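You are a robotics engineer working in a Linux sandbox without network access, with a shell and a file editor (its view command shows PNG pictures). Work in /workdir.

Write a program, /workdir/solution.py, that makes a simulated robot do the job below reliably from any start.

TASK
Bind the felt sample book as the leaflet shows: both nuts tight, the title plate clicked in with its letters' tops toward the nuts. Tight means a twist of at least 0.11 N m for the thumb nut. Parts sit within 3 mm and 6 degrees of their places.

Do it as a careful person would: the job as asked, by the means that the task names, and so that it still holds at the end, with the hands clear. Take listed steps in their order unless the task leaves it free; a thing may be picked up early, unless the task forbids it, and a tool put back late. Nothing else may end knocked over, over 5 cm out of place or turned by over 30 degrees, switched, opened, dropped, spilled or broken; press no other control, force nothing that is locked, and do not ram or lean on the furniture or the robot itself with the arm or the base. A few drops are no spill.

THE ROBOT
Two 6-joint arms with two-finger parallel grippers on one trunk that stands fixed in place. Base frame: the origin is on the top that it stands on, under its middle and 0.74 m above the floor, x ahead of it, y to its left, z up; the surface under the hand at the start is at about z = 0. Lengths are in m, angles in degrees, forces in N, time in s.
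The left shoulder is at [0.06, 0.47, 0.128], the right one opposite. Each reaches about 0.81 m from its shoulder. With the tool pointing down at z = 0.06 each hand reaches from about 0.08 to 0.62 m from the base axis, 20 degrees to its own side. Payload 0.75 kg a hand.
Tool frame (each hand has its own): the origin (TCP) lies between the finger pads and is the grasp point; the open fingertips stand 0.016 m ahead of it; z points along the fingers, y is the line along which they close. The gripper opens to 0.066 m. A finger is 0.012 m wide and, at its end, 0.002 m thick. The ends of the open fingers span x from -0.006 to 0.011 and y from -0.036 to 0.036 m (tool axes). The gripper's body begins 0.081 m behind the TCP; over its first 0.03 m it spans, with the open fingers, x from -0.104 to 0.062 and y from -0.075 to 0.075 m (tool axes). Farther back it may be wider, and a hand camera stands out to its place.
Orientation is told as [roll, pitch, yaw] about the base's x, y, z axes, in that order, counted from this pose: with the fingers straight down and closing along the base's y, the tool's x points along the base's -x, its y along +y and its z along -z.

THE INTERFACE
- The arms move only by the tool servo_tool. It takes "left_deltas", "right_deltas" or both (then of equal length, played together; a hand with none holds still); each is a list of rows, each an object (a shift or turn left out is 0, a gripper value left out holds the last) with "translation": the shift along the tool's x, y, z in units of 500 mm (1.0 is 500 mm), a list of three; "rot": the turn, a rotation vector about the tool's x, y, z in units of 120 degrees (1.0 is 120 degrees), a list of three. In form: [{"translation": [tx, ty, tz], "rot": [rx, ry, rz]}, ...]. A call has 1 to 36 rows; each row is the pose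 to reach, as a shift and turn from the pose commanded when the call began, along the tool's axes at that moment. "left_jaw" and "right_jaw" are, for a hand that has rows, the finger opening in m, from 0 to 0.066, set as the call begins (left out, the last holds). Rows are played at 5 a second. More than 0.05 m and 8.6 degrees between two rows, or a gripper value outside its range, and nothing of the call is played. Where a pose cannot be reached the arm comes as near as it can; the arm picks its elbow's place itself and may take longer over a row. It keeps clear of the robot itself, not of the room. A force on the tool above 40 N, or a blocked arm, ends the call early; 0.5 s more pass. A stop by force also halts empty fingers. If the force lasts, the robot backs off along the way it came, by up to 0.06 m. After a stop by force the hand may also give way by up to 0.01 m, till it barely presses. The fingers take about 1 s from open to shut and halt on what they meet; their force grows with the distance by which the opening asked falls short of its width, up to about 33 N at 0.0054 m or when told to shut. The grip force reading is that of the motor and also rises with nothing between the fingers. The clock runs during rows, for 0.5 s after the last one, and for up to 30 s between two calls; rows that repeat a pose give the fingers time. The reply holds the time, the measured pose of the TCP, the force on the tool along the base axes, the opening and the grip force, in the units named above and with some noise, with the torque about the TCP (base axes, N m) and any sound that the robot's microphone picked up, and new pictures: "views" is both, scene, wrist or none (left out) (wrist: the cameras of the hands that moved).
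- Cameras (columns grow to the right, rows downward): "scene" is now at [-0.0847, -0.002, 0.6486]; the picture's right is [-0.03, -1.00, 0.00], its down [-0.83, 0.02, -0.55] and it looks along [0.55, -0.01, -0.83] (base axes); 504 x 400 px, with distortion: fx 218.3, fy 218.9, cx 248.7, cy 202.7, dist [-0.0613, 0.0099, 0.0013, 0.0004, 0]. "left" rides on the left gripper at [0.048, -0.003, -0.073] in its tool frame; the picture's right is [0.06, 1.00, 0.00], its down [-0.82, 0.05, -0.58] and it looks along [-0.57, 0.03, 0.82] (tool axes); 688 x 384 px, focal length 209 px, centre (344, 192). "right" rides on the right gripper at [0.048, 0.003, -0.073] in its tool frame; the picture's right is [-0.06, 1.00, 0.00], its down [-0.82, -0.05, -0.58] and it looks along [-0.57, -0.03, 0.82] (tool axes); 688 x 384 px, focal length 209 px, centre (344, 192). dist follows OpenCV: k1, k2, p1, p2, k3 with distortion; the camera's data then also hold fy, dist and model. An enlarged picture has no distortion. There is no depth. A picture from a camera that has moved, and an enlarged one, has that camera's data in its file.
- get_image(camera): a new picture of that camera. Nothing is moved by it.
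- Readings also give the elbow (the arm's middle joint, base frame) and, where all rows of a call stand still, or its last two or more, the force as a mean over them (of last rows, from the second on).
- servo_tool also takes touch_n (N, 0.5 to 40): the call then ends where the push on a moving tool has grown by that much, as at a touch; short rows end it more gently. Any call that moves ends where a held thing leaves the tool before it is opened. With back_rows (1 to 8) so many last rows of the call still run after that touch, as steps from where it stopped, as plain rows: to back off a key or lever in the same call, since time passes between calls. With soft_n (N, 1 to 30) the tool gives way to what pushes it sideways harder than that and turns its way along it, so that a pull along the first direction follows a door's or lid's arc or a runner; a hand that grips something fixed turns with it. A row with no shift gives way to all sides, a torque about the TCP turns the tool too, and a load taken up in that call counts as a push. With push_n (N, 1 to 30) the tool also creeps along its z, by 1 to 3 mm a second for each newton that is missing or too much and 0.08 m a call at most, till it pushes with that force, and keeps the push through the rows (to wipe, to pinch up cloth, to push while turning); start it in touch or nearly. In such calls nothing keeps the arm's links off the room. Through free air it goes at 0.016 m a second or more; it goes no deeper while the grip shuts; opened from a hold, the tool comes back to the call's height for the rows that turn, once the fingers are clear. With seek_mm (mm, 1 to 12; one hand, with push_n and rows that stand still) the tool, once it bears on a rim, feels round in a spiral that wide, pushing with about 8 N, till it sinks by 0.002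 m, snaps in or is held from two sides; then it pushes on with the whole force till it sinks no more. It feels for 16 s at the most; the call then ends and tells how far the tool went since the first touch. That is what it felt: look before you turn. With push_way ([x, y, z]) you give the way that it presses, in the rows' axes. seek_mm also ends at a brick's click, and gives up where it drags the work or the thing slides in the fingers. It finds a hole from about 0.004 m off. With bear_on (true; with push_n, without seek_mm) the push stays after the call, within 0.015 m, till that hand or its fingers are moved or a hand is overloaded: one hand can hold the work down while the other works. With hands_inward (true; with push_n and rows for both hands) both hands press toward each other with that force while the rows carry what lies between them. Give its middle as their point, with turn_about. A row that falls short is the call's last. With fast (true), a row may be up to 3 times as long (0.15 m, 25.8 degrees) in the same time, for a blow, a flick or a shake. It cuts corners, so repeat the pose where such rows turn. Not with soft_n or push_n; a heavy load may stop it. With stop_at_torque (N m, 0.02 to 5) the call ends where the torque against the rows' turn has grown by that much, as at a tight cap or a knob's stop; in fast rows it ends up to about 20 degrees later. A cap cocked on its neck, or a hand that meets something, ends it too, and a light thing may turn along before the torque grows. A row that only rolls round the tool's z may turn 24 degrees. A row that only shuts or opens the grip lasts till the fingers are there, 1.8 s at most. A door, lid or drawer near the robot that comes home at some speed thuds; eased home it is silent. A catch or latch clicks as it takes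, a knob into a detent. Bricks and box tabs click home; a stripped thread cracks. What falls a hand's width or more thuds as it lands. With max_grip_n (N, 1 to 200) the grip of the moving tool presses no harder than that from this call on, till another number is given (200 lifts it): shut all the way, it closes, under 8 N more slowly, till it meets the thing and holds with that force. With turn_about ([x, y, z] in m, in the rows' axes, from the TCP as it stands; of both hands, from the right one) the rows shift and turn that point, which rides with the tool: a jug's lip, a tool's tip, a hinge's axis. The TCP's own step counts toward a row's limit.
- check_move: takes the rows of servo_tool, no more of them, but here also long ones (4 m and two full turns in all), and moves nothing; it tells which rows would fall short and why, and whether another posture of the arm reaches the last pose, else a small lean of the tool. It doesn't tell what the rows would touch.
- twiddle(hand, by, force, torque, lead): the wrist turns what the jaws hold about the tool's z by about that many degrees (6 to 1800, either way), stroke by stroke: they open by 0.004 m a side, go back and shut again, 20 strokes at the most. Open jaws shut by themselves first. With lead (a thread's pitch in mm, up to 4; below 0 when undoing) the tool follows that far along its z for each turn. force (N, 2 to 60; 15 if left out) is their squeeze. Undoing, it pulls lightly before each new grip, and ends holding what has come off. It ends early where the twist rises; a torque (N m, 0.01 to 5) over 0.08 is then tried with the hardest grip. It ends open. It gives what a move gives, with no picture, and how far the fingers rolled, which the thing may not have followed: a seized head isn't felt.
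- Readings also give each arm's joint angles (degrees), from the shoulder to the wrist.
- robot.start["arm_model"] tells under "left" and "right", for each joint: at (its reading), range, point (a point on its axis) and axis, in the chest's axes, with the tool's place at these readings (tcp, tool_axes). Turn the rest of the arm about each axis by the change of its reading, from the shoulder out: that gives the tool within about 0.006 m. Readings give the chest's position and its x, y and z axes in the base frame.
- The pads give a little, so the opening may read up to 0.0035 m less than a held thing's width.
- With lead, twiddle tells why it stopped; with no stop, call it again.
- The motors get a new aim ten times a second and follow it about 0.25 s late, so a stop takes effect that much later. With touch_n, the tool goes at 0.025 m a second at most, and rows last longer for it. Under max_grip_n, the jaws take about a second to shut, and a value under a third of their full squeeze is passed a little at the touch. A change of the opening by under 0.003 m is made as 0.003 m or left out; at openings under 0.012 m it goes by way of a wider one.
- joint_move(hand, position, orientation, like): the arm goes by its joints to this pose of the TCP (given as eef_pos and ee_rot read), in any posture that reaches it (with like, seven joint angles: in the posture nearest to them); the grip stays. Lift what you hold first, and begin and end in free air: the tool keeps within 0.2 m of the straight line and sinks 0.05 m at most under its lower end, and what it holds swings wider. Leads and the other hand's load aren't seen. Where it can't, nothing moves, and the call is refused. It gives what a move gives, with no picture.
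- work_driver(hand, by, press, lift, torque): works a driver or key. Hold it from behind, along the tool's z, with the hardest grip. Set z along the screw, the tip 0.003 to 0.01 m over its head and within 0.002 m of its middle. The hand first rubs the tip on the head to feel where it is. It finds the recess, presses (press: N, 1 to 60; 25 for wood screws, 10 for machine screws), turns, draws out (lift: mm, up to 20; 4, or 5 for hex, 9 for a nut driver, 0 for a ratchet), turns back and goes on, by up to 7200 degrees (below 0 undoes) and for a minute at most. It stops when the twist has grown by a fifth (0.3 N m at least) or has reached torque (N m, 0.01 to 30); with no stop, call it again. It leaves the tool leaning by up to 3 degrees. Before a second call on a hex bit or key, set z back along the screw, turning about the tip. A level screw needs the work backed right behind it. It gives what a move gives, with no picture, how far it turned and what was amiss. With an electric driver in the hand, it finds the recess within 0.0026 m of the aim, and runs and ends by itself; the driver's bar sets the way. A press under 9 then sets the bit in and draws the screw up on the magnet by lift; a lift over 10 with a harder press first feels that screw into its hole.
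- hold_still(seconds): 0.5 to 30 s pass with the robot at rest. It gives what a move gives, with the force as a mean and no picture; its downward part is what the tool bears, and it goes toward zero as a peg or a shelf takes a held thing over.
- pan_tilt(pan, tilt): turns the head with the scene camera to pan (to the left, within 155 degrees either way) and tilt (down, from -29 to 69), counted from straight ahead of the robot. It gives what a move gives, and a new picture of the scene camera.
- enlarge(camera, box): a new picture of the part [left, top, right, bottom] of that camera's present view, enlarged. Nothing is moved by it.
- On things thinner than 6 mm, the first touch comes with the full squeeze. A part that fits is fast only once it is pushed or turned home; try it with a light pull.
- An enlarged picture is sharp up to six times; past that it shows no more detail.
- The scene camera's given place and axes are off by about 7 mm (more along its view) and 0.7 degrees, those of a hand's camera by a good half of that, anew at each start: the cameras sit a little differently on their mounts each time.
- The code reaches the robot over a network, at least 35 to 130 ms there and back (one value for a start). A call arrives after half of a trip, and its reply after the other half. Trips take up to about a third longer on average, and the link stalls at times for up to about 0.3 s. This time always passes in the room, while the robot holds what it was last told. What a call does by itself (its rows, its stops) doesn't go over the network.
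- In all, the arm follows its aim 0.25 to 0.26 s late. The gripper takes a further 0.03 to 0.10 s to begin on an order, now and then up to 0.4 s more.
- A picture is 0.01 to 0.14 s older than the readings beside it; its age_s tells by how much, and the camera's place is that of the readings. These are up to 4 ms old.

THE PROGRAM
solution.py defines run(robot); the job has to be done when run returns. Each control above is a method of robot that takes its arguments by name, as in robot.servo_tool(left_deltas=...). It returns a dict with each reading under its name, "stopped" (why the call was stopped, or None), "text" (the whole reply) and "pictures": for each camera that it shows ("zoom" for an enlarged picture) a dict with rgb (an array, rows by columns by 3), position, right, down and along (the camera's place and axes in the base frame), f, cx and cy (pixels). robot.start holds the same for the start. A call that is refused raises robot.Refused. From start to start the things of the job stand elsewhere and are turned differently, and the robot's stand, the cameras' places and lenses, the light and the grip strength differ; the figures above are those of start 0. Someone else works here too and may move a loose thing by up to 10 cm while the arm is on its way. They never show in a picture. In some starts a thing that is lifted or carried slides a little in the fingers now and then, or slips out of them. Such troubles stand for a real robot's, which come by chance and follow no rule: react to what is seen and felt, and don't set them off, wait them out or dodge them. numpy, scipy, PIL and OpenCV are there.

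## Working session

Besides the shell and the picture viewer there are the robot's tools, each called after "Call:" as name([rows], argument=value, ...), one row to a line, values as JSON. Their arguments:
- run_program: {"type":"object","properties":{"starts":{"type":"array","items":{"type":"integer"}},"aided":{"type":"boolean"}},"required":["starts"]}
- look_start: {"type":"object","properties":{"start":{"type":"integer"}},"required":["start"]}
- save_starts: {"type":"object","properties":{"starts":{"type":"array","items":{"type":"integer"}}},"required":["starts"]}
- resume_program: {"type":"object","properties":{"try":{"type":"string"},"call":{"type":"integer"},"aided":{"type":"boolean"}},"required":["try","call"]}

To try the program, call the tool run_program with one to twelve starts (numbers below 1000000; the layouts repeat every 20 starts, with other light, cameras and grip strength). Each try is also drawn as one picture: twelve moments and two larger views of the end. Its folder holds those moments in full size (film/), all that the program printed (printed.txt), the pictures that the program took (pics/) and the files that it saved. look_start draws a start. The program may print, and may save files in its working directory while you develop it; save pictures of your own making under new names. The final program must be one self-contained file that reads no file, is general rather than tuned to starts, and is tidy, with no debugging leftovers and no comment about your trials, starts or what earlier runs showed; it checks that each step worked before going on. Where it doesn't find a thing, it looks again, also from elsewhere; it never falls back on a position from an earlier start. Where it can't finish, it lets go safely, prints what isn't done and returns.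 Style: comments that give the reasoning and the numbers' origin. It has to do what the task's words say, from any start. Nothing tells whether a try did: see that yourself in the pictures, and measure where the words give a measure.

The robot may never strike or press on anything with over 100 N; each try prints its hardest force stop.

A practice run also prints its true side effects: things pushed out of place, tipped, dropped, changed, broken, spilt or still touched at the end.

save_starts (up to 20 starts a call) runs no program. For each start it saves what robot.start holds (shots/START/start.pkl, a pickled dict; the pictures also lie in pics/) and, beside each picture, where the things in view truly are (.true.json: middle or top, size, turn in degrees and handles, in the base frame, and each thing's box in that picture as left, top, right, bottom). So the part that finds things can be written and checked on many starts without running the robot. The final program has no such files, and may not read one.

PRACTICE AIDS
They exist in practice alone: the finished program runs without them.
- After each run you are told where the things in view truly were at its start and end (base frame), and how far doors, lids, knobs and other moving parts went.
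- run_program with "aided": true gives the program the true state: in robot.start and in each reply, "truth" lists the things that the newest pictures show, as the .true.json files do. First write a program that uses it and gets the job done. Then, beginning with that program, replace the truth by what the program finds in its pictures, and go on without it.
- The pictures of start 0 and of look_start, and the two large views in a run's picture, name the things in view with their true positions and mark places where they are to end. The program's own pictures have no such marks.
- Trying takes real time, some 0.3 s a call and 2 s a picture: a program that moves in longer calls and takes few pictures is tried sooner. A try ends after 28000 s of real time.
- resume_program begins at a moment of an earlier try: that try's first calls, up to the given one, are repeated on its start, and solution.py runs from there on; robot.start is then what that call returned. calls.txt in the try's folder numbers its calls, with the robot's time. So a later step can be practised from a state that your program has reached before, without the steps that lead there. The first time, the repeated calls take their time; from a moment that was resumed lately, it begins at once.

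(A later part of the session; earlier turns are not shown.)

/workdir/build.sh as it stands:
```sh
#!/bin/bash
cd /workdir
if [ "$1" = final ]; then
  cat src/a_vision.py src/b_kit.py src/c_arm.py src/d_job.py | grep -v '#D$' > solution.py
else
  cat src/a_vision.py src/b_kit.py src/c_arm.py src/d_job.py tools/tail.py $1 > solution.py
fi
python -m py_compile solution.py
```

```bash
cd /workdir; grep -v "^  look" runs/081*/trace.txt | cut -c1-170 | tail -100
```

```text
board [ 0.36 -0.    0.  ] [0.  0.  1.5] 0.64570254
fingers 1.0 [ 47.39  -1.27 -91.3 ]
fingers 1.0 [ 45.94   1.37 -87.54]
CHECKPOINT 22 prepared
  candidate [460.22   2.37  20.  ]
  ways [(130, 0), (129, 0), (128, 0), (123, 0), (121, 0), (120, 0), (120, 0), (120, 0)] [458.05  -1.89  19.92]
  ink 0.44028234 1.1807992
  shut 0.0187 [  -0.29    3.51    5.59 1000.  ]
OFF -5 0 0
   back moved [-0.06 -0.29  0.04 -0.05  0.03 -0.19] grip [ 0.76 -0.24 -2.19 -0.25  1.68 -0.12]
   beside [ 0.14 -1.18 18.89 -1.94  0.21  0.36] [1.2, 2.4, -1.6]
   aligned [ 0.03  0.49  3.41 -0.06  0.18  0.01] [0.3, 0.9, -0.6]
   engaged [-0.42  0.56  2.7  -0.11  0.34 -0.19] [-1.7, -3.2, 1.1]
   engaged [-0.71  0.71  3.2  -0.22  0.34  0.09] [-2.5, -4.3, -1.2]
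   engaged [-0.62  1.51  2.42 -0.19  0.32 -0.32] [-0.8, -0.4, 2.6]
   back moved [-0.04 -0.    0.03 -0.12  0.01 -0.14] grip [-0.95  0.17  2.82  0.26 -0.54  0.64]
   seen [-0.78  2.58  0.32  0.39  0.28 -0.85] [-0.8, -0.4, 2.6]
  lies False 0.63 [-0.15 -0.05 -0.12  0.01 -0.   -0.24]
  press 6 [-1.74  1.49  0.5   0.75 -0.33 -0.07] [1.5, 3.0, 13.1] None
  press 10 [-1.51  1.55  0.29  0.91 -0.46 -0.06] [1.5, 4.4, 20.9] None
  press 14 [-1.26  1.5   0.09  1.06 -0.65  0.01] [1.8, 3.7, 24.0] None
  press 18 [-1.07  1.6  -0.11  1.07 -0.66  0.01] [3.6, 4.8, 29.8] None
  press 22 [-0.83  1.86 -0.3   1.22 -0.84 -0.02] [2.0, 1.2, 32.9] None
title plate: it does not click
  candidate [290.98   9.66  20.  ]
  ways [(101, 15), (98, 9), (91, 9), (75, 21), (73, 15), (72, 23), (70, 23), (69, 11)] [285.93  -0.29  56.57]
  ways [(71, 15), (69, 13)] [284.92  -0.98  50.11]
  nest [True, True] [ 1.27 -1.74  0.    0.    0.   -1.82]
  shut 0.0553 [ -18.12    3.69    3.63 1000.  ]
  nest [True, True] [ 0.42  0.66  0.    0.    0.   -0.2 ]
  ink 0.49668014 0.8260187
  shut 0.0189 [  -0.47    3.04    4.64 1000.  ]
OFF 0 5.5 0
   back moved [ 0.01 -0.07  0.03  0.02 -0.01 -0.21] grip [-1.75 -0.15  0.47 -1.41 -0.65  0.79]
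   beside [-0.94  1.88 18.84  0.63  1.71 -0.03] [-0.7, -1.1, -0.9]
   aligned [-0.28  0.17  3.58 -0.16  0.13  0.04] [-0.3, -2.0, -1.5]
   engaged [-0.7  -0.7   2.38 -0.58  0.35  0.03] [-2.2, -5.5, -2.2]
   engaged [ 0.41  0.83 -0.11 -0.39  0.08  0.02] [1.8, 0.9, 0.4]
   back moved [-0.12  0.1   0.04  0.03 -0.01 -0.02] grip [ 0.17  0.05 -1.93 -1.72 -2.29  0.35]
   seen [ 0.21 -0.38  1.71  1.79  1.94  0.12] [1.8, 0.9, 0.4]
  lies True 0.72 [ 0.03  0.05  0.26  0.02 -0.02  0.1 ]
  press 6 [ 0.24  0.31  0.29  0.5  -0.18  0.23] [-0.6, -1.7, 13.2] None
  press 10 [ 0.36  0.21  0.09  0.5  -0.24  0.23] [0.0, -0.5, 19.0] None
  press 14 [ 0.56  0.56 -0.03  0.63 -0.32  0.24] [-0.1, -1.6, 25.6] None
  press 18 [ 0.73  0.72 -0.11  0.5  -0.24  0.23] [-3.1, -8.6, 25.2] None
  press 22 [ 0.95  0.83 -0.11  0.51 -0.29  0.23] [-1.9, -3.6, 34.4] None
title plate: it does not click
  candidate [292.92  15.93  20.  ]
  ways [(151, 3), (143, 6), (139, 5), (138, 2), (133, 5), (132, 5), (126, 3), (126, 6)] [288.6    4.61  52.59]
  ink 0.4523741 0.81882834
  shut 0.0187 [  -0.43   -3.89    4.28 1000.  ]
OFF 4.5 2 0
   back moved [-0.18  0.14  0.07  0.13  0.    0.11] grip [ 2.42  0.05  1.83  0.11 -0.78 -0.69]
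   beside [-0.71  3.21 15.03 -0.59  0.08  0.37] [-1.5, 3.7, -2.7]
   aligned [-0.26 -0.71  1.52  0.15  0.27 -0.06] [-1.8, 2.6, -2.5]
   engaged [ 0.03 -0.63  0.92  0.35  0.06 -0.46] [-2.0, 2.1, 0.6]
   back moved [0.27 0.26 0.05 0.07 0.   0.36] grip [-4.03  0.1   1.77  0.25  0.42  0.04]
   seen [-1.28 -4.52 -0.17  0.76  0.17 -0.85] [-2.0, 2.1, 0.6]
  lies False 0.74 [ 0.23 -0.02 -0.03 -0.01  0.05 -0.06]
  press 6 [-0.19 -0.03  0.09 -0.13 -0.06 -0.16] [1.0, -3.5, 15.8] None
  press 10 [-0.21  0.02 -0.03 -0.    0.01 -0.16] [-4.3, 7.2, 18.8] None
  press 14 [-0.2  -0.01 -0.12 -0.04  0.01 -0.16] [2.2, -4.9, 24.3] None
  press 18 [-0.11 -0.09 -0.22 -0.08 -0.01 -0.15] [0.8, -2.7, 30.7] None
  press 22 [-0.18 -0.01 -0.33 -0.04 -0.08 -0.08] [-2.0, 2.1, 31.4] None
title plate: it does not click
  candidate [297.99   9.79  20.  ]
  ways [(145, 3), (141, 3), (139, 3), (139, 3), (139, 3), (138, 3), (137, 0), (137, 3)] [291.89  -1.73  49.74]
  ink 0.50871044 1.2411206
  shut 0.0189 [  -3.7    -1.52    3.61 1000.  ]
OFF 0 0 9
   back moved [-1.03  0.45  0.06  0.09 -0.03 -0.03] grip [ 0.89 -0.57 -0.51  1.43 -1.42 -0.87]
   beside [ 0.01  1.69 13.52 -1.94  1.47  0.5 ] [0.6, 2.3, -1.5]
   aligned [ 0.6   0.48  3.12  0.17 -0.04 -0.07] [-1.9, -0.5, -1.5]
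   engaged [ 0.26  0.11  0.43 -0.04  0.1  -0.08] [-0.9, -1.9, -1.1]
   back moved [ 0.79  0.89 -0.02  0.01  0.02 -0.16] grip [ 1.26  0.01 -0.83  0.4  -1.32  0.06]
   seen [-0.26  0.84  1.32 -1.33  0.12 -0.06] [-0.9, -1.9, -1.1]
  lies False 0.69 [ 0.1   0.   -0.07 -0.    0.05  0.18]
  press 6 [ 0.99  0.9   1.99  0.77 -0.41 -0.05] [-0.9, -2.1, 13.0] None
  press 10 [ 0.93  0.67  1.89  0.94 -0.54 -0.04] [2.5, 4.7, 18.8] None
  press 14 [ 0.95  0.75  1.77  1.14 -0.63 -0.04] [2.9, 5.2, 23.3] None
  press 18 [ 0.65  0.64  1.28  1.14 -0.62 -0.02] [-0.4, 1.5, 26.9] None
  press 22 [ 0.74  0.73  1.08  1.15 -0.63 -0.03] [0.5, 2.5, 34.3] None
title plate: it does not click
  candidate [292.79  -4.06  20.  ]
  ways [(150, 2), (145, 2), (144, 1), (142, 0), (141, 1), (141, 0), (141, 0), (139, 1)] [288.89  -0.28  50.33]
  ink 0.49522045 0.8399698
  shut 0.0188 [   0.59   -3.72    4.51 1000.  ]
   back moved [-0.72 -0.02  0.07  0.07  0.01 -0.03] grip [-2.8   0.25  0.29  1.07 -1.85 -0.12]
   beside [-0.51 -2.91 18.83 -1.72  0.78 -0.19] [-1.3, 2.2, -0.9]
   aligned [ 0.57 -0.71  2.84 -0.14 -0.06 -0.04] [0.5, -3.2, -1.4]
   engaged [ 0.77 -0.34 -0.09  0.11  0.2   0.05] [-0.7, 1.5, 0.7]
   back moved [-0.69  1.16  0.07  0.18 -0.03  0.38] grip [ 0.37 -0.13 -0.9  -0.32  0.28 -0.27]
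   seen [-0.28 -0.56  0.63  0.2  -0.11 -0.01] [-0.7, 1.5, 0.7]
  lies False 0.80 [-0.03 -0.   -0.05  0.01  0.   -0.08]
  press 6 [ 1.02 -0.5   1.09 -0.   -0.02  0.09] [1.3, 0.1, 13.8] None
  press 10 [ 1.01 -0.46  0.88  0.06 -0.01  0.08] [0.8, -1.3, 17.4] None
  press 14 [ 1.31 -0.26 -0.12  0.05 -0.03  0.1 ] [2.7, -4.5, 24.4] snap
  lies True 0.81 [ 0.1  -0.21 -0.02  0.01  0.04 -0.25]
real 405 cpu 80
```

View /workdir/runs/081_start249/film.png

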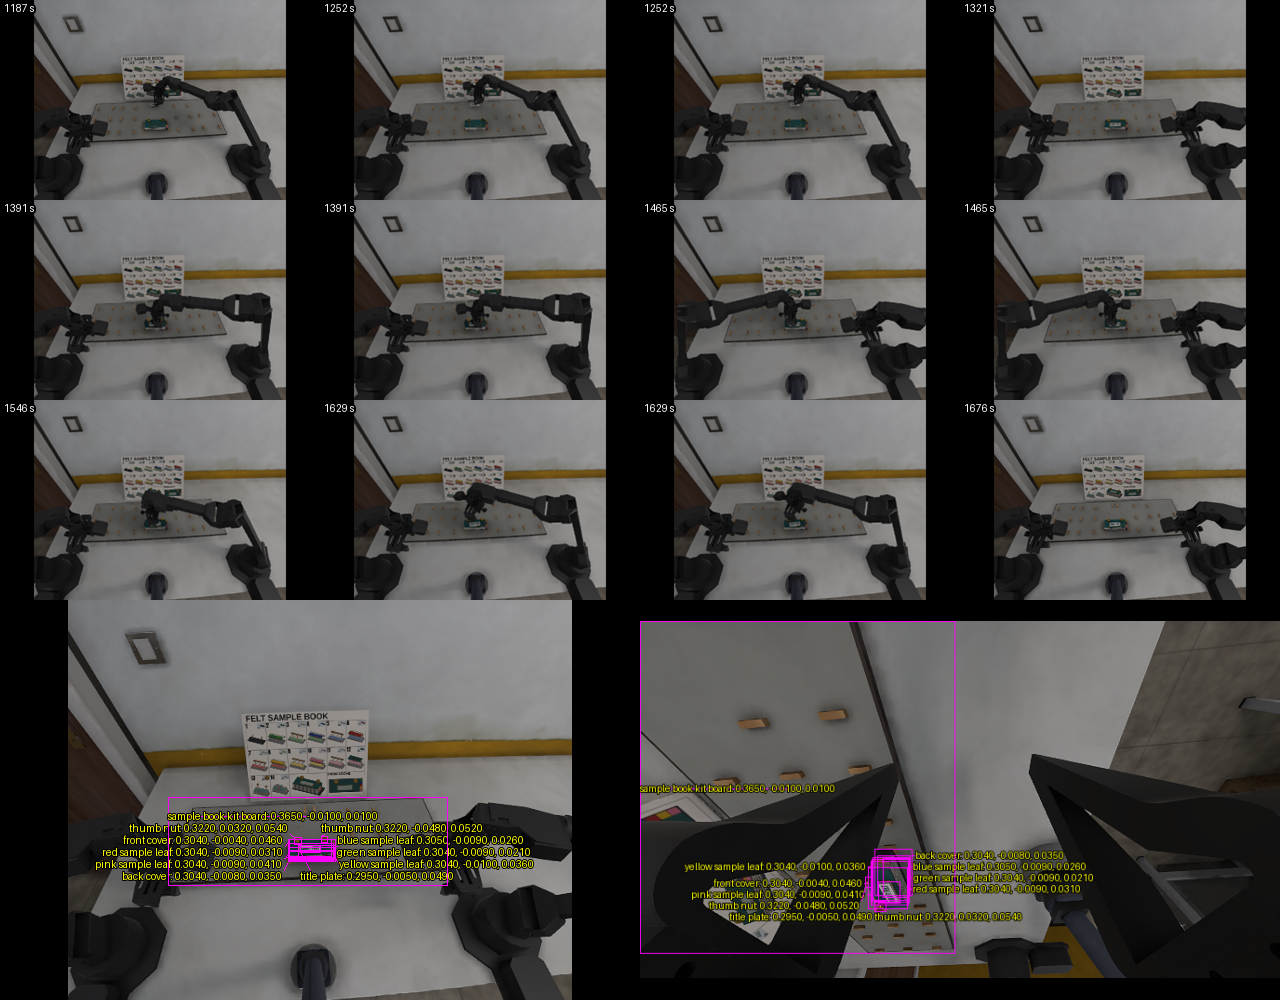

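```bash
cd /workdir; ./build.sh final; awk 'length>120' solution.py; python tools/unused.py; grep -n "print(" solution.py; grep -n "#D\|checkpoint\|open(" solution.py; wc -l solution.py; rm -rf /tmp/src_v16; cp -r src /tmp/src_v16; cp solution.py /tmp/final_v16.py
```

```text
def run 1878
local goals {'arm'}
1874:                print(f"{part.name}: {setback}")
1889:        print("The book is bound.")
1891:        print(f"Stopped: {setback}. Not done:", ", ".join(part.name for _, part in left) or "the whole book")
1896 solution.py
```

```bash
cd /workdir; sed -n 1,420p solution.py
```

```text
"""Bind the felt sample book.

The leaflet's order is: on the back cover's two posts go the green, blue, red, yellow and pink
leaf, each with a spacer on it, then the front cover, the two thumb nuts and the title plate.

The holes leave half a millimetre of play, while the arms' readings are off by millimetres and
degrees. So the program keeps a solid model of the kit and fits its edges to the hand cameras'
pictures. Each picture tells where the parts are, how one sits in the fingers, and how far off
the arm reads. No part is gripped before a picture has shown it, and none counts as placed before
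a picture shows it in its seat. A step that fails raises Setback; the part is then sought anew.

Poses are 4 x 4 matrices in the base frame, in metres. A step is a shift and a rotation vector,
and a spread is the covariance of a step.
"""

from contextlib import suppress
from functools import lru_cache
from itertools import product

import cv2
import numpy as np
from scipy.linalg import block_diag
from scipy.ndimage import gaussian_filter1d
from scipy.optimize import lsq_linear
from scipy.spatial import ConvexHull
from scipy.spatial.transform import Rotation

MM = 0.001
DEG = np.pi / 180
UP = np.array([0.0, 0.0, 1.0])
CAMERA = "camera"  # what the fingers and a held part ride on


# ---------------------------------------------------------------- poses

def pose(rot=None, at=(0, 0, 0)):
    T = np.eye(4)
    if rot is not None:
        T[:3, :3] = rot
    T[:3, 3] = at
    return T


def turn(vector):
    return Rotation.from_rotvec(vector).as_matrix()


def turn_vector(rot):
    return Rotation.from_matrix(rot).as_rotvec()


def inverse(T):
    return pose(T[:3, :3].T, -T[:3, :3].T @ T[:3, 3])


def apply(T, points):
    return np.asarray(points) @ T[:3, :3].T + T[:3, 3]


def unit(v):
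    return v / np.maximum(np.linalg.norm(v, axis=-1, keepdims=True), 1e-12)


def nudged(T, step):
    """T shifted by step[:3] and turned by step[3:] about its own origin (outer axes)."""
    return pose(turn(step[3:]) @ T[:3, :3], T[:3, 3] + step[:3])


def gap(goal, now):
    """The step for which nudged(now, step) is goal."""
    return np.r_[goal[:3, 3] - now[:3, 3], turn_vector(goal[:3, :3] @ now[:3, :3].T)]


def level_pose(at, yaw):
    return pose(turn(UP * yaw), at)


def raised(T, height):
    return pose(T[:3, :3], T[:3, 3] + height * UP)


# ---------------------------------------------------------------- shapes

class Solid:
    """A convex piece of one colour, in mm; colour None only hides what is behind it.

    A flat piece may have upright holes, each given as (x, y, radius).
    """

    def __init__(self, corners, colour, edges=True, holes=()):
        self.corners = np.array(corners, float) * MM
        self.colour = None if colour is None else np.array(colour, float)
        self.holes = np.array(holes, float) * MM
        hull = ConvexHull(self.corners)
        self.planes, face = np.unique(hull.equations.round(7), axis=0, return_inverse=True)
        face = face.ravel()
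        found = []  # each edge: its two corners and the two faces that meet in it
        for i, (triangle, neighbours) in enumerate(zip(hull.simplices, hull.neighbors)):
            for k, j in enumerate(neighbours):
                if edges and colour is not None and face[i] < face[j]:
                    found.append([*np.delete(triangle, k), face[i], face[j]])
        faces = self.planes[:, 2].argmin(), self.planes[:, 2].argmax()
        for x, y, radius in self.holes:
            for z in (self.corners[:, 2].min(), self.corners[:, 2].max()):
                found += [[len(self.corners) + k, len(self.corners) + (k + 1) % 24, *faces] for k in range(24)]
                self.corners = np.vstack([self.corners, ring(x, y, z, radius, 24)])
        self.edges = np.array(found, int).reshape(-1, 4)


def ring(x, y, z, radius, sides):
    angles = np.arange(sides) * 2 * np.pi / sides
    return np.c_[x + radius * np.cos(angles), y + radius * np.sin(angles), np.full(sides, z)]


def box(xs, ys, zs, colour, **more):
    return Solid([(x, y, z) for x in xs for y in ys for z in zs], colour, **more)


def drum(x, y, profile, colour, sides=16, **more):
    """An upright round piece; profile lists (radius, height)."""
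    return Solid(np.vstack([ring(x, y, z, r, sides) for r, z in profile]), colour, **more)


def spread_of(shift, turning):
    """Covariance of a step, from standard deviations in mm and degrees (one each, or three)."""
    return np.diag(np.r_[np.broadcast_to(shift, 3) * MM, np.broadcast_to(turning, 3) * DEG] ** 2)


def leeway_of(shift, turning):
    """The size of a step, from mm and degrees (one each, or three)."""
    return np.sqrt(np.diag(spread_of(shift, turning)))


def turned_spread(spread, rot):
    both = block_diag(rot, rot)
    return both @ spread @ both.T


def at_least(spread, least):
    """The spread, widened wherever it is narrower than a diagonal one."""
    scale = np.sqrt(np.outer(np.diag(least), np.diag(least)))
    values, vectors = np.linalg.eigh(spread / scale)
    return (vectors * np.maximum(values, 1)) @ vectors.T * scale


class Thing:
    """Solids at a pose T that is known within `spread`.

    A thing that rides on another, or on the CAMERA, goes with it, and its spread counts from there.
    """

    def __init__(self, name, solids, T, spread=None, rides=None):
        self.name, self.solids, self.T, self.spread, self.rides = name, solids, T, spread, rides

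    def shape(self):
        return np.vstack([solid.corners for solid in self.solids])

    def corners(self):
        return apply(self.T, self.shape())


# ---------------------------------------------------------------- pictures

OPPONENTS = np.array([[1, -1, 0], [0.55, 0.55, -1.1]], np.float32)  # red against green, yellow against blue


def tones(rgb):
    """Log brightness and two hue ratios. A shadow changes the first and leaves the others."""
    light = rgb.mean(-1, keepdims=True) + 20  # 20 grey levels keep the grain of dark parts from counting
    return np.concatenate([np.log(light), rgb @ OPPONENTS.T / light], -1)


def contrasts(profiles):
    """The steps in brightness and hue along colour profiles, relative to each one's mean brightness."""
    steps = np.diff(profiles, axis=1) / (profiles.mean((1, 2), keepdims=True) + 20)
    return np.concatenate([steps.mean(-1, keepdims=True), steps @ OPPONENTS.T], -1)


class View:
    """A picture, its lens, and T, where the camera is believed to be (x right, y down)."""

    def __init__(self, picture, T):
        rgb = np.ascontiguousarray(picture["rgb"])
        self.f, self.centre = picture["f"], np.array([picture["cx"], picture["cy"]]) - 0.5
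        if "dist" in picture:
            K = np.array([[self.f, 0, self.centre[0]], [0, picture["fy"], self.centre[1]], [0, 0, 1]])
            plain = np.array([[self.f, 0, self.centre[0]], [0, self.f, self.centre[1]], [0, 0, 1]])
            rgb = cv2.undistort(rgb, K, np.array(picture["dist"], float), None, plain)
        self.rgb, self.T = rgb.astype(np.float32), T
        self.size = np.array(rgb.shape[1::-1])
        self.blurred = {}

    def smooth(self, scale):
        if scale not in self.blurred:
            self.blurred[scale] = cv2.GaussianBlur(self.rgb, (0, 0), 0.7 * scale)
        return self.blurred[scale]

    def project(self, points):
        local = apply(inverse(self.T), points)
        return local[..., :2] / np.maximum(local[..., 2:], 1e-6) * self.f + self.centre

    def rays(self, pixels):
        flat = (np.asarray(pixels, float) - self.centre) / self.f
        return np.concatenate([flat, np.ones_like(flat[..., :1])], -1) @ self.T[:3, :3].T

    def on_level(self, pixels, z):
        """The points at height z that these pixels show."""
        rays = self.rays(pixels)
        return self.T[:3, 3] + rays * (z - self.T[2, 3]) / rays[..., 2:]

    def blur(self, thing):
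        """By how many pixels a thing's edges may be off."""
        size = np.linalg.norm(thing.corners() - thing.T[:3, 3], axis=1).mean()
        variance = np.linalg.eigvalsh(thing.spread[:3, :3] + thing.spread[3:, 3:] * size ** 2)[-1]
        return self.f * np.sqrt(variance) / np.linalg.norm(thing.T[:3, 3] - self.T[:3, 3])

    def holds(self, pixels, margin=0):
        return np.all((pixels >= margin) & (pixels <= self.size - 1 - margin), axis=-1)


def camera_pose(picture):
    axes = np.column_stack([picture["right"], picture["down"], picture["along"]])
    return pose(Rotation.from_matrix(axes).as_matrix(), picture["position"])


def sample(image, pixels):
    """Interpolated colours at any array of pixels, folded into rows as remap limits a map's width."""
    flat = np.asarray(pixels, np.float32).reshape(-1, 2)
    rows = -(-len(flat) // 1000)
    padded = np.zeros((rows * 1000, 2), np.float32)
    padded[:len(flat)] = flat
    out = cv2.remap(image, padded.reshape(rows, 1000, 2), None, cv2.INTER_LINEAR,
                    borderMode=cv2.BORDER_REPLICATE)
    return out.reshape(rows * 1000, -1)[:len(flat)].reshape(*np.shape(pixels)[:-1], -1)


def render(view, things, pixels):
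    """Colour, depth and index of the thing that the model shows at these pixels.

    The colour is NaN where it is unknown: on the robot and beyond the model.
    """
    shape = pixels.shape[:-1]
    pixels = pixels.reshape(-1, 2)
    rays = view.rays(pixels)
    depth = np.full(len(rays), np.inf)
    colour = np.full((len(rays), 3), np.nan)
    owner = np.full(len(rays), -1)
    u, v = pixels.T.copy()
    for index, thing in enumerate(things):
        to_camera = inverse(view.T) @ thing.T
        eye = apply(inverse(thing.T), view.T[:3, 3])
        for solid in thing.solids:
            local = apply(to_camera, solid.corners)
            if local[:, 2].max() < 0.005:
                continue
            flat = local[:, :2] / np.maximum(local[:, 2:], 1e-4) * view.f + view.centre
            low, high = flat.min(0), flat.max(0)
            near = np.flatnonzero((u >= low[0]) & (u <= high[0]) & (v >= low[1]) & (v <= high[1]))
            if not len(near):
                continue
            normals = solid.planes[:, :3] @ thing.T[:3, :3].T
            slope = rays[near] @ normals.T
            with np.errstate(divide="ignore", invalid="ignore"):
                t = -(solid.planes[:, :3] @ eye + solid.planes[:, 3]) / slope
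            entries = np.where(slope < 0, t, -np.inf)
            face = entries.argmax(1)
            enter = entries.max(1)
            leave = np.where(slope > 0, t, np.inf).min(1)
            hit = (enter < leave) & (enter > 0) & (enter < depth[near])
            # Light comes from above: upright faces show about two thirds as bright.
            shade = 0.65 + 0.35 * np.clip(normals[face, 2], 0, 1)
            for x, y, radius in solid.holes:
                way = (rays[near] @ thing.T[:3, :3])[:, :2]
                enters, leaves = (np.linalg.norm(eye[:2] + way * d[:, None] - [x, y], axis=1) < radius
                                  for d in (enter, leave))
                hit &= ~(enters & leaves)
                shade[enters], enter[enters] = 0.7, leave[enters]  # the hole's wall
            near = near[hit]
            depth[near], owner[near] = enter[hit], index
            colour[near] = np.nan if solid.colour is None else shade[hit, None] * solid.colour
    return colour.reshape(*shape, 3), depth.reshape(shape), owner.reshape(shape)


def outline(view, thing, spacing):
    """Points on the outlines of a thing's solids and their edges' directions, in its own axes."""
    eye = apply(inverse(thing.T), view.T[:3, 3])
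    starts, ends = [], []
    for solid in thing.solids:
        facing = solid.planes[:, :3] @ eye + solid.planes[:, 3] > 0
        edges = solid.edges[facing[solid.edges[:, 2]] != facing[solid.edges[:, 3]]]
        starts.append(solid.corners[edges[:, 0]])
        ends.append(solid.corners[edges[:, 1]])
    starts, ends = np.concatenate(starts), np.concatenate(ends)
    # Cut every edge into 1 mm bits, then keep one bit for each `spacing` pixels.
    counts = np.ceil(np.linalg.norm(ends - starts, axis=1) / MM).astype(int)
    edge = np.repeat(np.arange(len(counts)), counts)
    share = (np.arange(len(edge)) - np.repeat(np.cumsum(counts) - counts, counts) + 0.5) / counts[edge]
    bit = (ends - starts)[edge] / counts[edge, None]
    points = starts[edge] + share[:, None] * (ends - starts)[edge]
    pixels = view.project(apply(thing.T, points))
    length = np.linalg.norm(view.project(apply(thing.T, points + bit)) - pixels, axis=1)
    length = np.where(view.holds(pixels, 2), np.minimum(length, spacing), 0)
    keep = np.diff(np.floor(np.cumsum(length) / spacing), prepend=0) > 0
    return points[keep], unit(bit[keep])


class Edges:
    """The model's edges, looked for in a picture.

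    Across each edge the model's colour profile is slid along the picture's, so that
    neighbouring edges and side faces are allowed for. Steps are scale / 2 pixels, and
    score holds the correlation for up to reach * scale pixels either way.
    """

    def __init__(self, view, things, wanted, scale, reach):
        self.view, self.step, self.slide = view, scale / 2, int(2 * reach)
        parts = [(things[i].T, i, *outline(view, things[i], 3.5 + 1.5 * scale)) for i in wanted]
        index = np.concatenate([np.full(len(points), i) for _, i, points, _ in parts])
        world = np.concatenate([apply(T, points) for T, _, points, _ in parts])
        ahead = np.concatenate([apply(T, points + along * 1e-4) for T, _, points, along in parts])
        pixels = view.project(world)
        tangent = unit(view.project(ahead) - pixels)
        normal = tangent[:, ::-1] * [1, -1]

        def across(steps, sideways=0.0):
            return (pixels + sideways * tangent)[:, None] + steps[:, None] * normal[:, None]

        half = 8
        steps = (np.arange(-half, half) + 0.5) * self.step
        # The two profiles beside a point differ at corners, where an edge has no one normal.
        colour = render(view, things, np.stack([across(steps, -1.2), across(steps, 1.2)]))[0]
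        depth = render(view, things, across(np.array([-0.02, 0.02])))[1].min(1)
        model = tones(colour.mean(0))
        jump = model[:, half] - model[:, half - 1]
        # An edge is of use where it is in view, not hidden, away from corners, and has contrast.
        use = (np.isfinite(model).all((1, 2)) & view.holds(across(steps[[0, -1]])).all(1)
               & (depth > apply(inverse(view.T), world)[:, 2] - 0.7 * MM)
               & (np.abs(colour[0] - colour[1]).max(2).mean(1) < 6)
               & (np.linalg.norm(jump, axis=1) > 0.12))
        pixels, tangent, normal, jump = pixels[use], tangent[use], normal[use], jump[use]
        self.index, self.points, self.normal = index[use], world[use], normal
        self.score, self.met = np.zeros((len(pixels), 2 * self.slide + 1)), np.zeros(len(pixels), bool)
        if not len(pixels):
            return
        # Where the hue changes, brightness gets little say, as shadows lie beside most parts.
        say = np.ones_like(jump)[:, None]
        say[:, 0, 0] = np.clip(1.1 - 3 * np.linalg.norm(jump[:, 1:], axis=1), 0.3, 1)
        # The model is blurred as much as the lens and the smoothing blur the picture.
        model = contrasts(gaussian_filter1d(colour.mean(0)[use], 1.9, axis=1, mode="nearest")) * say
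        steps = (np.arange(-half - self.slide, half + self.slide) + 0.5) * self.step
        seen = np.mean([sample(view.smooth(scale), across(steps, s)) for s in (-1.5, 0, 1.5)], axis=0)
        window = np.hanning(2 * half + 1)[1:-1]
        seen = np.lib.stride_tricks.sliding_window_view(contrasts(seen) * say, len(window), axis=1)
        power = np.einsum("nwc,nwc,w->n", model, model, window)[:, None]
        # The added power keeps faint grain from correlating as well as a real edge.
        self.score = np.einsum("nscw,nwc,w->ns", seen, model, window) / np.sqrt(
            power * (np.einsum("nscw,nscw,w->ns", seen, seen, window) + 0.04 * power))

    def slopes(self, about):
        """How far each edge moves across itself (pixels) for a step of its thing about a point."""
        local = apply(inverse(self.view.T), self.points)
        flat = local[:, :2] / local[:, 2:]
        shift = np.c_[self.normal, -np.sum(self.normal * flat, axis=1)] * self.view.f / local[:, 2:]
        shift = shift @ self.view.T[:3, :3].T
        return np.c_[shift, np.cross(self.points - about, shift)]

    def vote(self, slopes, mean, spread):
        """The step, from a normal prior, that most edges agree with (cross-entropy search)."""
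        random = np.random.default_rng(0)
        gain = np.pad(np.clip(self.score - 0.5, 0, None), ((0, 0), (1, 1)))
        rows = np.arange(len(gain))
        stiffness = np.linalg.inv(spread)
        best, cloud = mean[None], spread
        for count in (1500, 500, 500, 300, 300, 300):
            tries = best[random.integers(len(best), size=count)]
            tries = np.vstack([best, tries + random.standard_normal((count, 6)) @ np.linalg.cholesky(cloud).T])
            columns = np.rint(tries @ slopes.T / self.step).astype(int) + self.slide + 1
            worth = gain[rows, columns.clip(0, gain.shape[1] - 1)].sum(1)
            worth -= 0.5 * np.einsum("ni,ij,nj->n", tries - mean, stiffness, tries - mean)
            best = tries[np.argsort(-worth)[:25]]
            cloud = 0.4 * np.cov(best.T) + 0.1 * cloud
        return best[0]

    def peaks(self, expected):
        """Each edge's offset (pixels) and correlation at its best peak near the expected offset."""
        offsets = np.arange(-self.slide, self.slide + 1) * self.step
        near = self.score - ((offsets - expected[:, None]) / (12 * self.step)) ** 2
        inner = self.score[:, 1:-1]
        summit = (inner >= self.score[:, :-2]) & (inner >= self.score[:, 2:])
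        best = np.where(summit, near[:, 1:-1], -9).argmax(1) + 1
        rows = np.arange(len(best))
        before, peak, after = (self.score[rows, best + k] for k in (-1, 0, 1))
        fine = np.clip(0.5 * (after - before) / np.maximum(2 * peak - before - after, 1e-6), -1, 1)
        return offsets[best] + fine * self.step, np.where(summit[rows, best - 1], peak, 0)

    def bear_out(self, index, T, share):
        """Whether this share of a thing's edges is met, and about a third of those that run either way.

        A long thing that has moved along itself still has its sides where they were.
        """
        own = self.index == index
        ends = np.abs(self.slopes(T[:3, 3])[:, :3] @ T[:3, :2]).argmax(1) == 1
        return (self.met[own].sum() >= max(12, share * own.sum())
                and all(3 * self.met[some].sum() + 8 >= some.sum() for some in (own & ends, own & ~ends)))


def fit(view, things, free, levels, camera=None, marks=()):
    """Move the free things, and the camera if its spread is given, onto the picture's edges.

    marks are things that stay put and tell where the camera is. levels lists (scale, reach)
    from coarse to fine. Returns the last edges, with how well each was met, and the
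    covariance that is left (the camera's block first).
    """
    blocks = ([] if camera is None else [view]) + free
    stiffness = np.linalg.inv(block_diag(*[camera if b is view else b.spread for b in blocks]))
    believed = [b.T.copy() for b in blocks]
    riders = [[t for t in things if t.rides == (CAMERA if b is view else b)] for b in blocks]
    # A step of the camera moves all that does not ride on it, the other way.
    sways = np.array([[(t is b or t in own) - (b is view) for t in things] for b, own in zip(blocks, riders)])
    wanted = [i for i, t in enumerate(things) if t in free or t in marks or t.rides in free and t.spread is not None]
```

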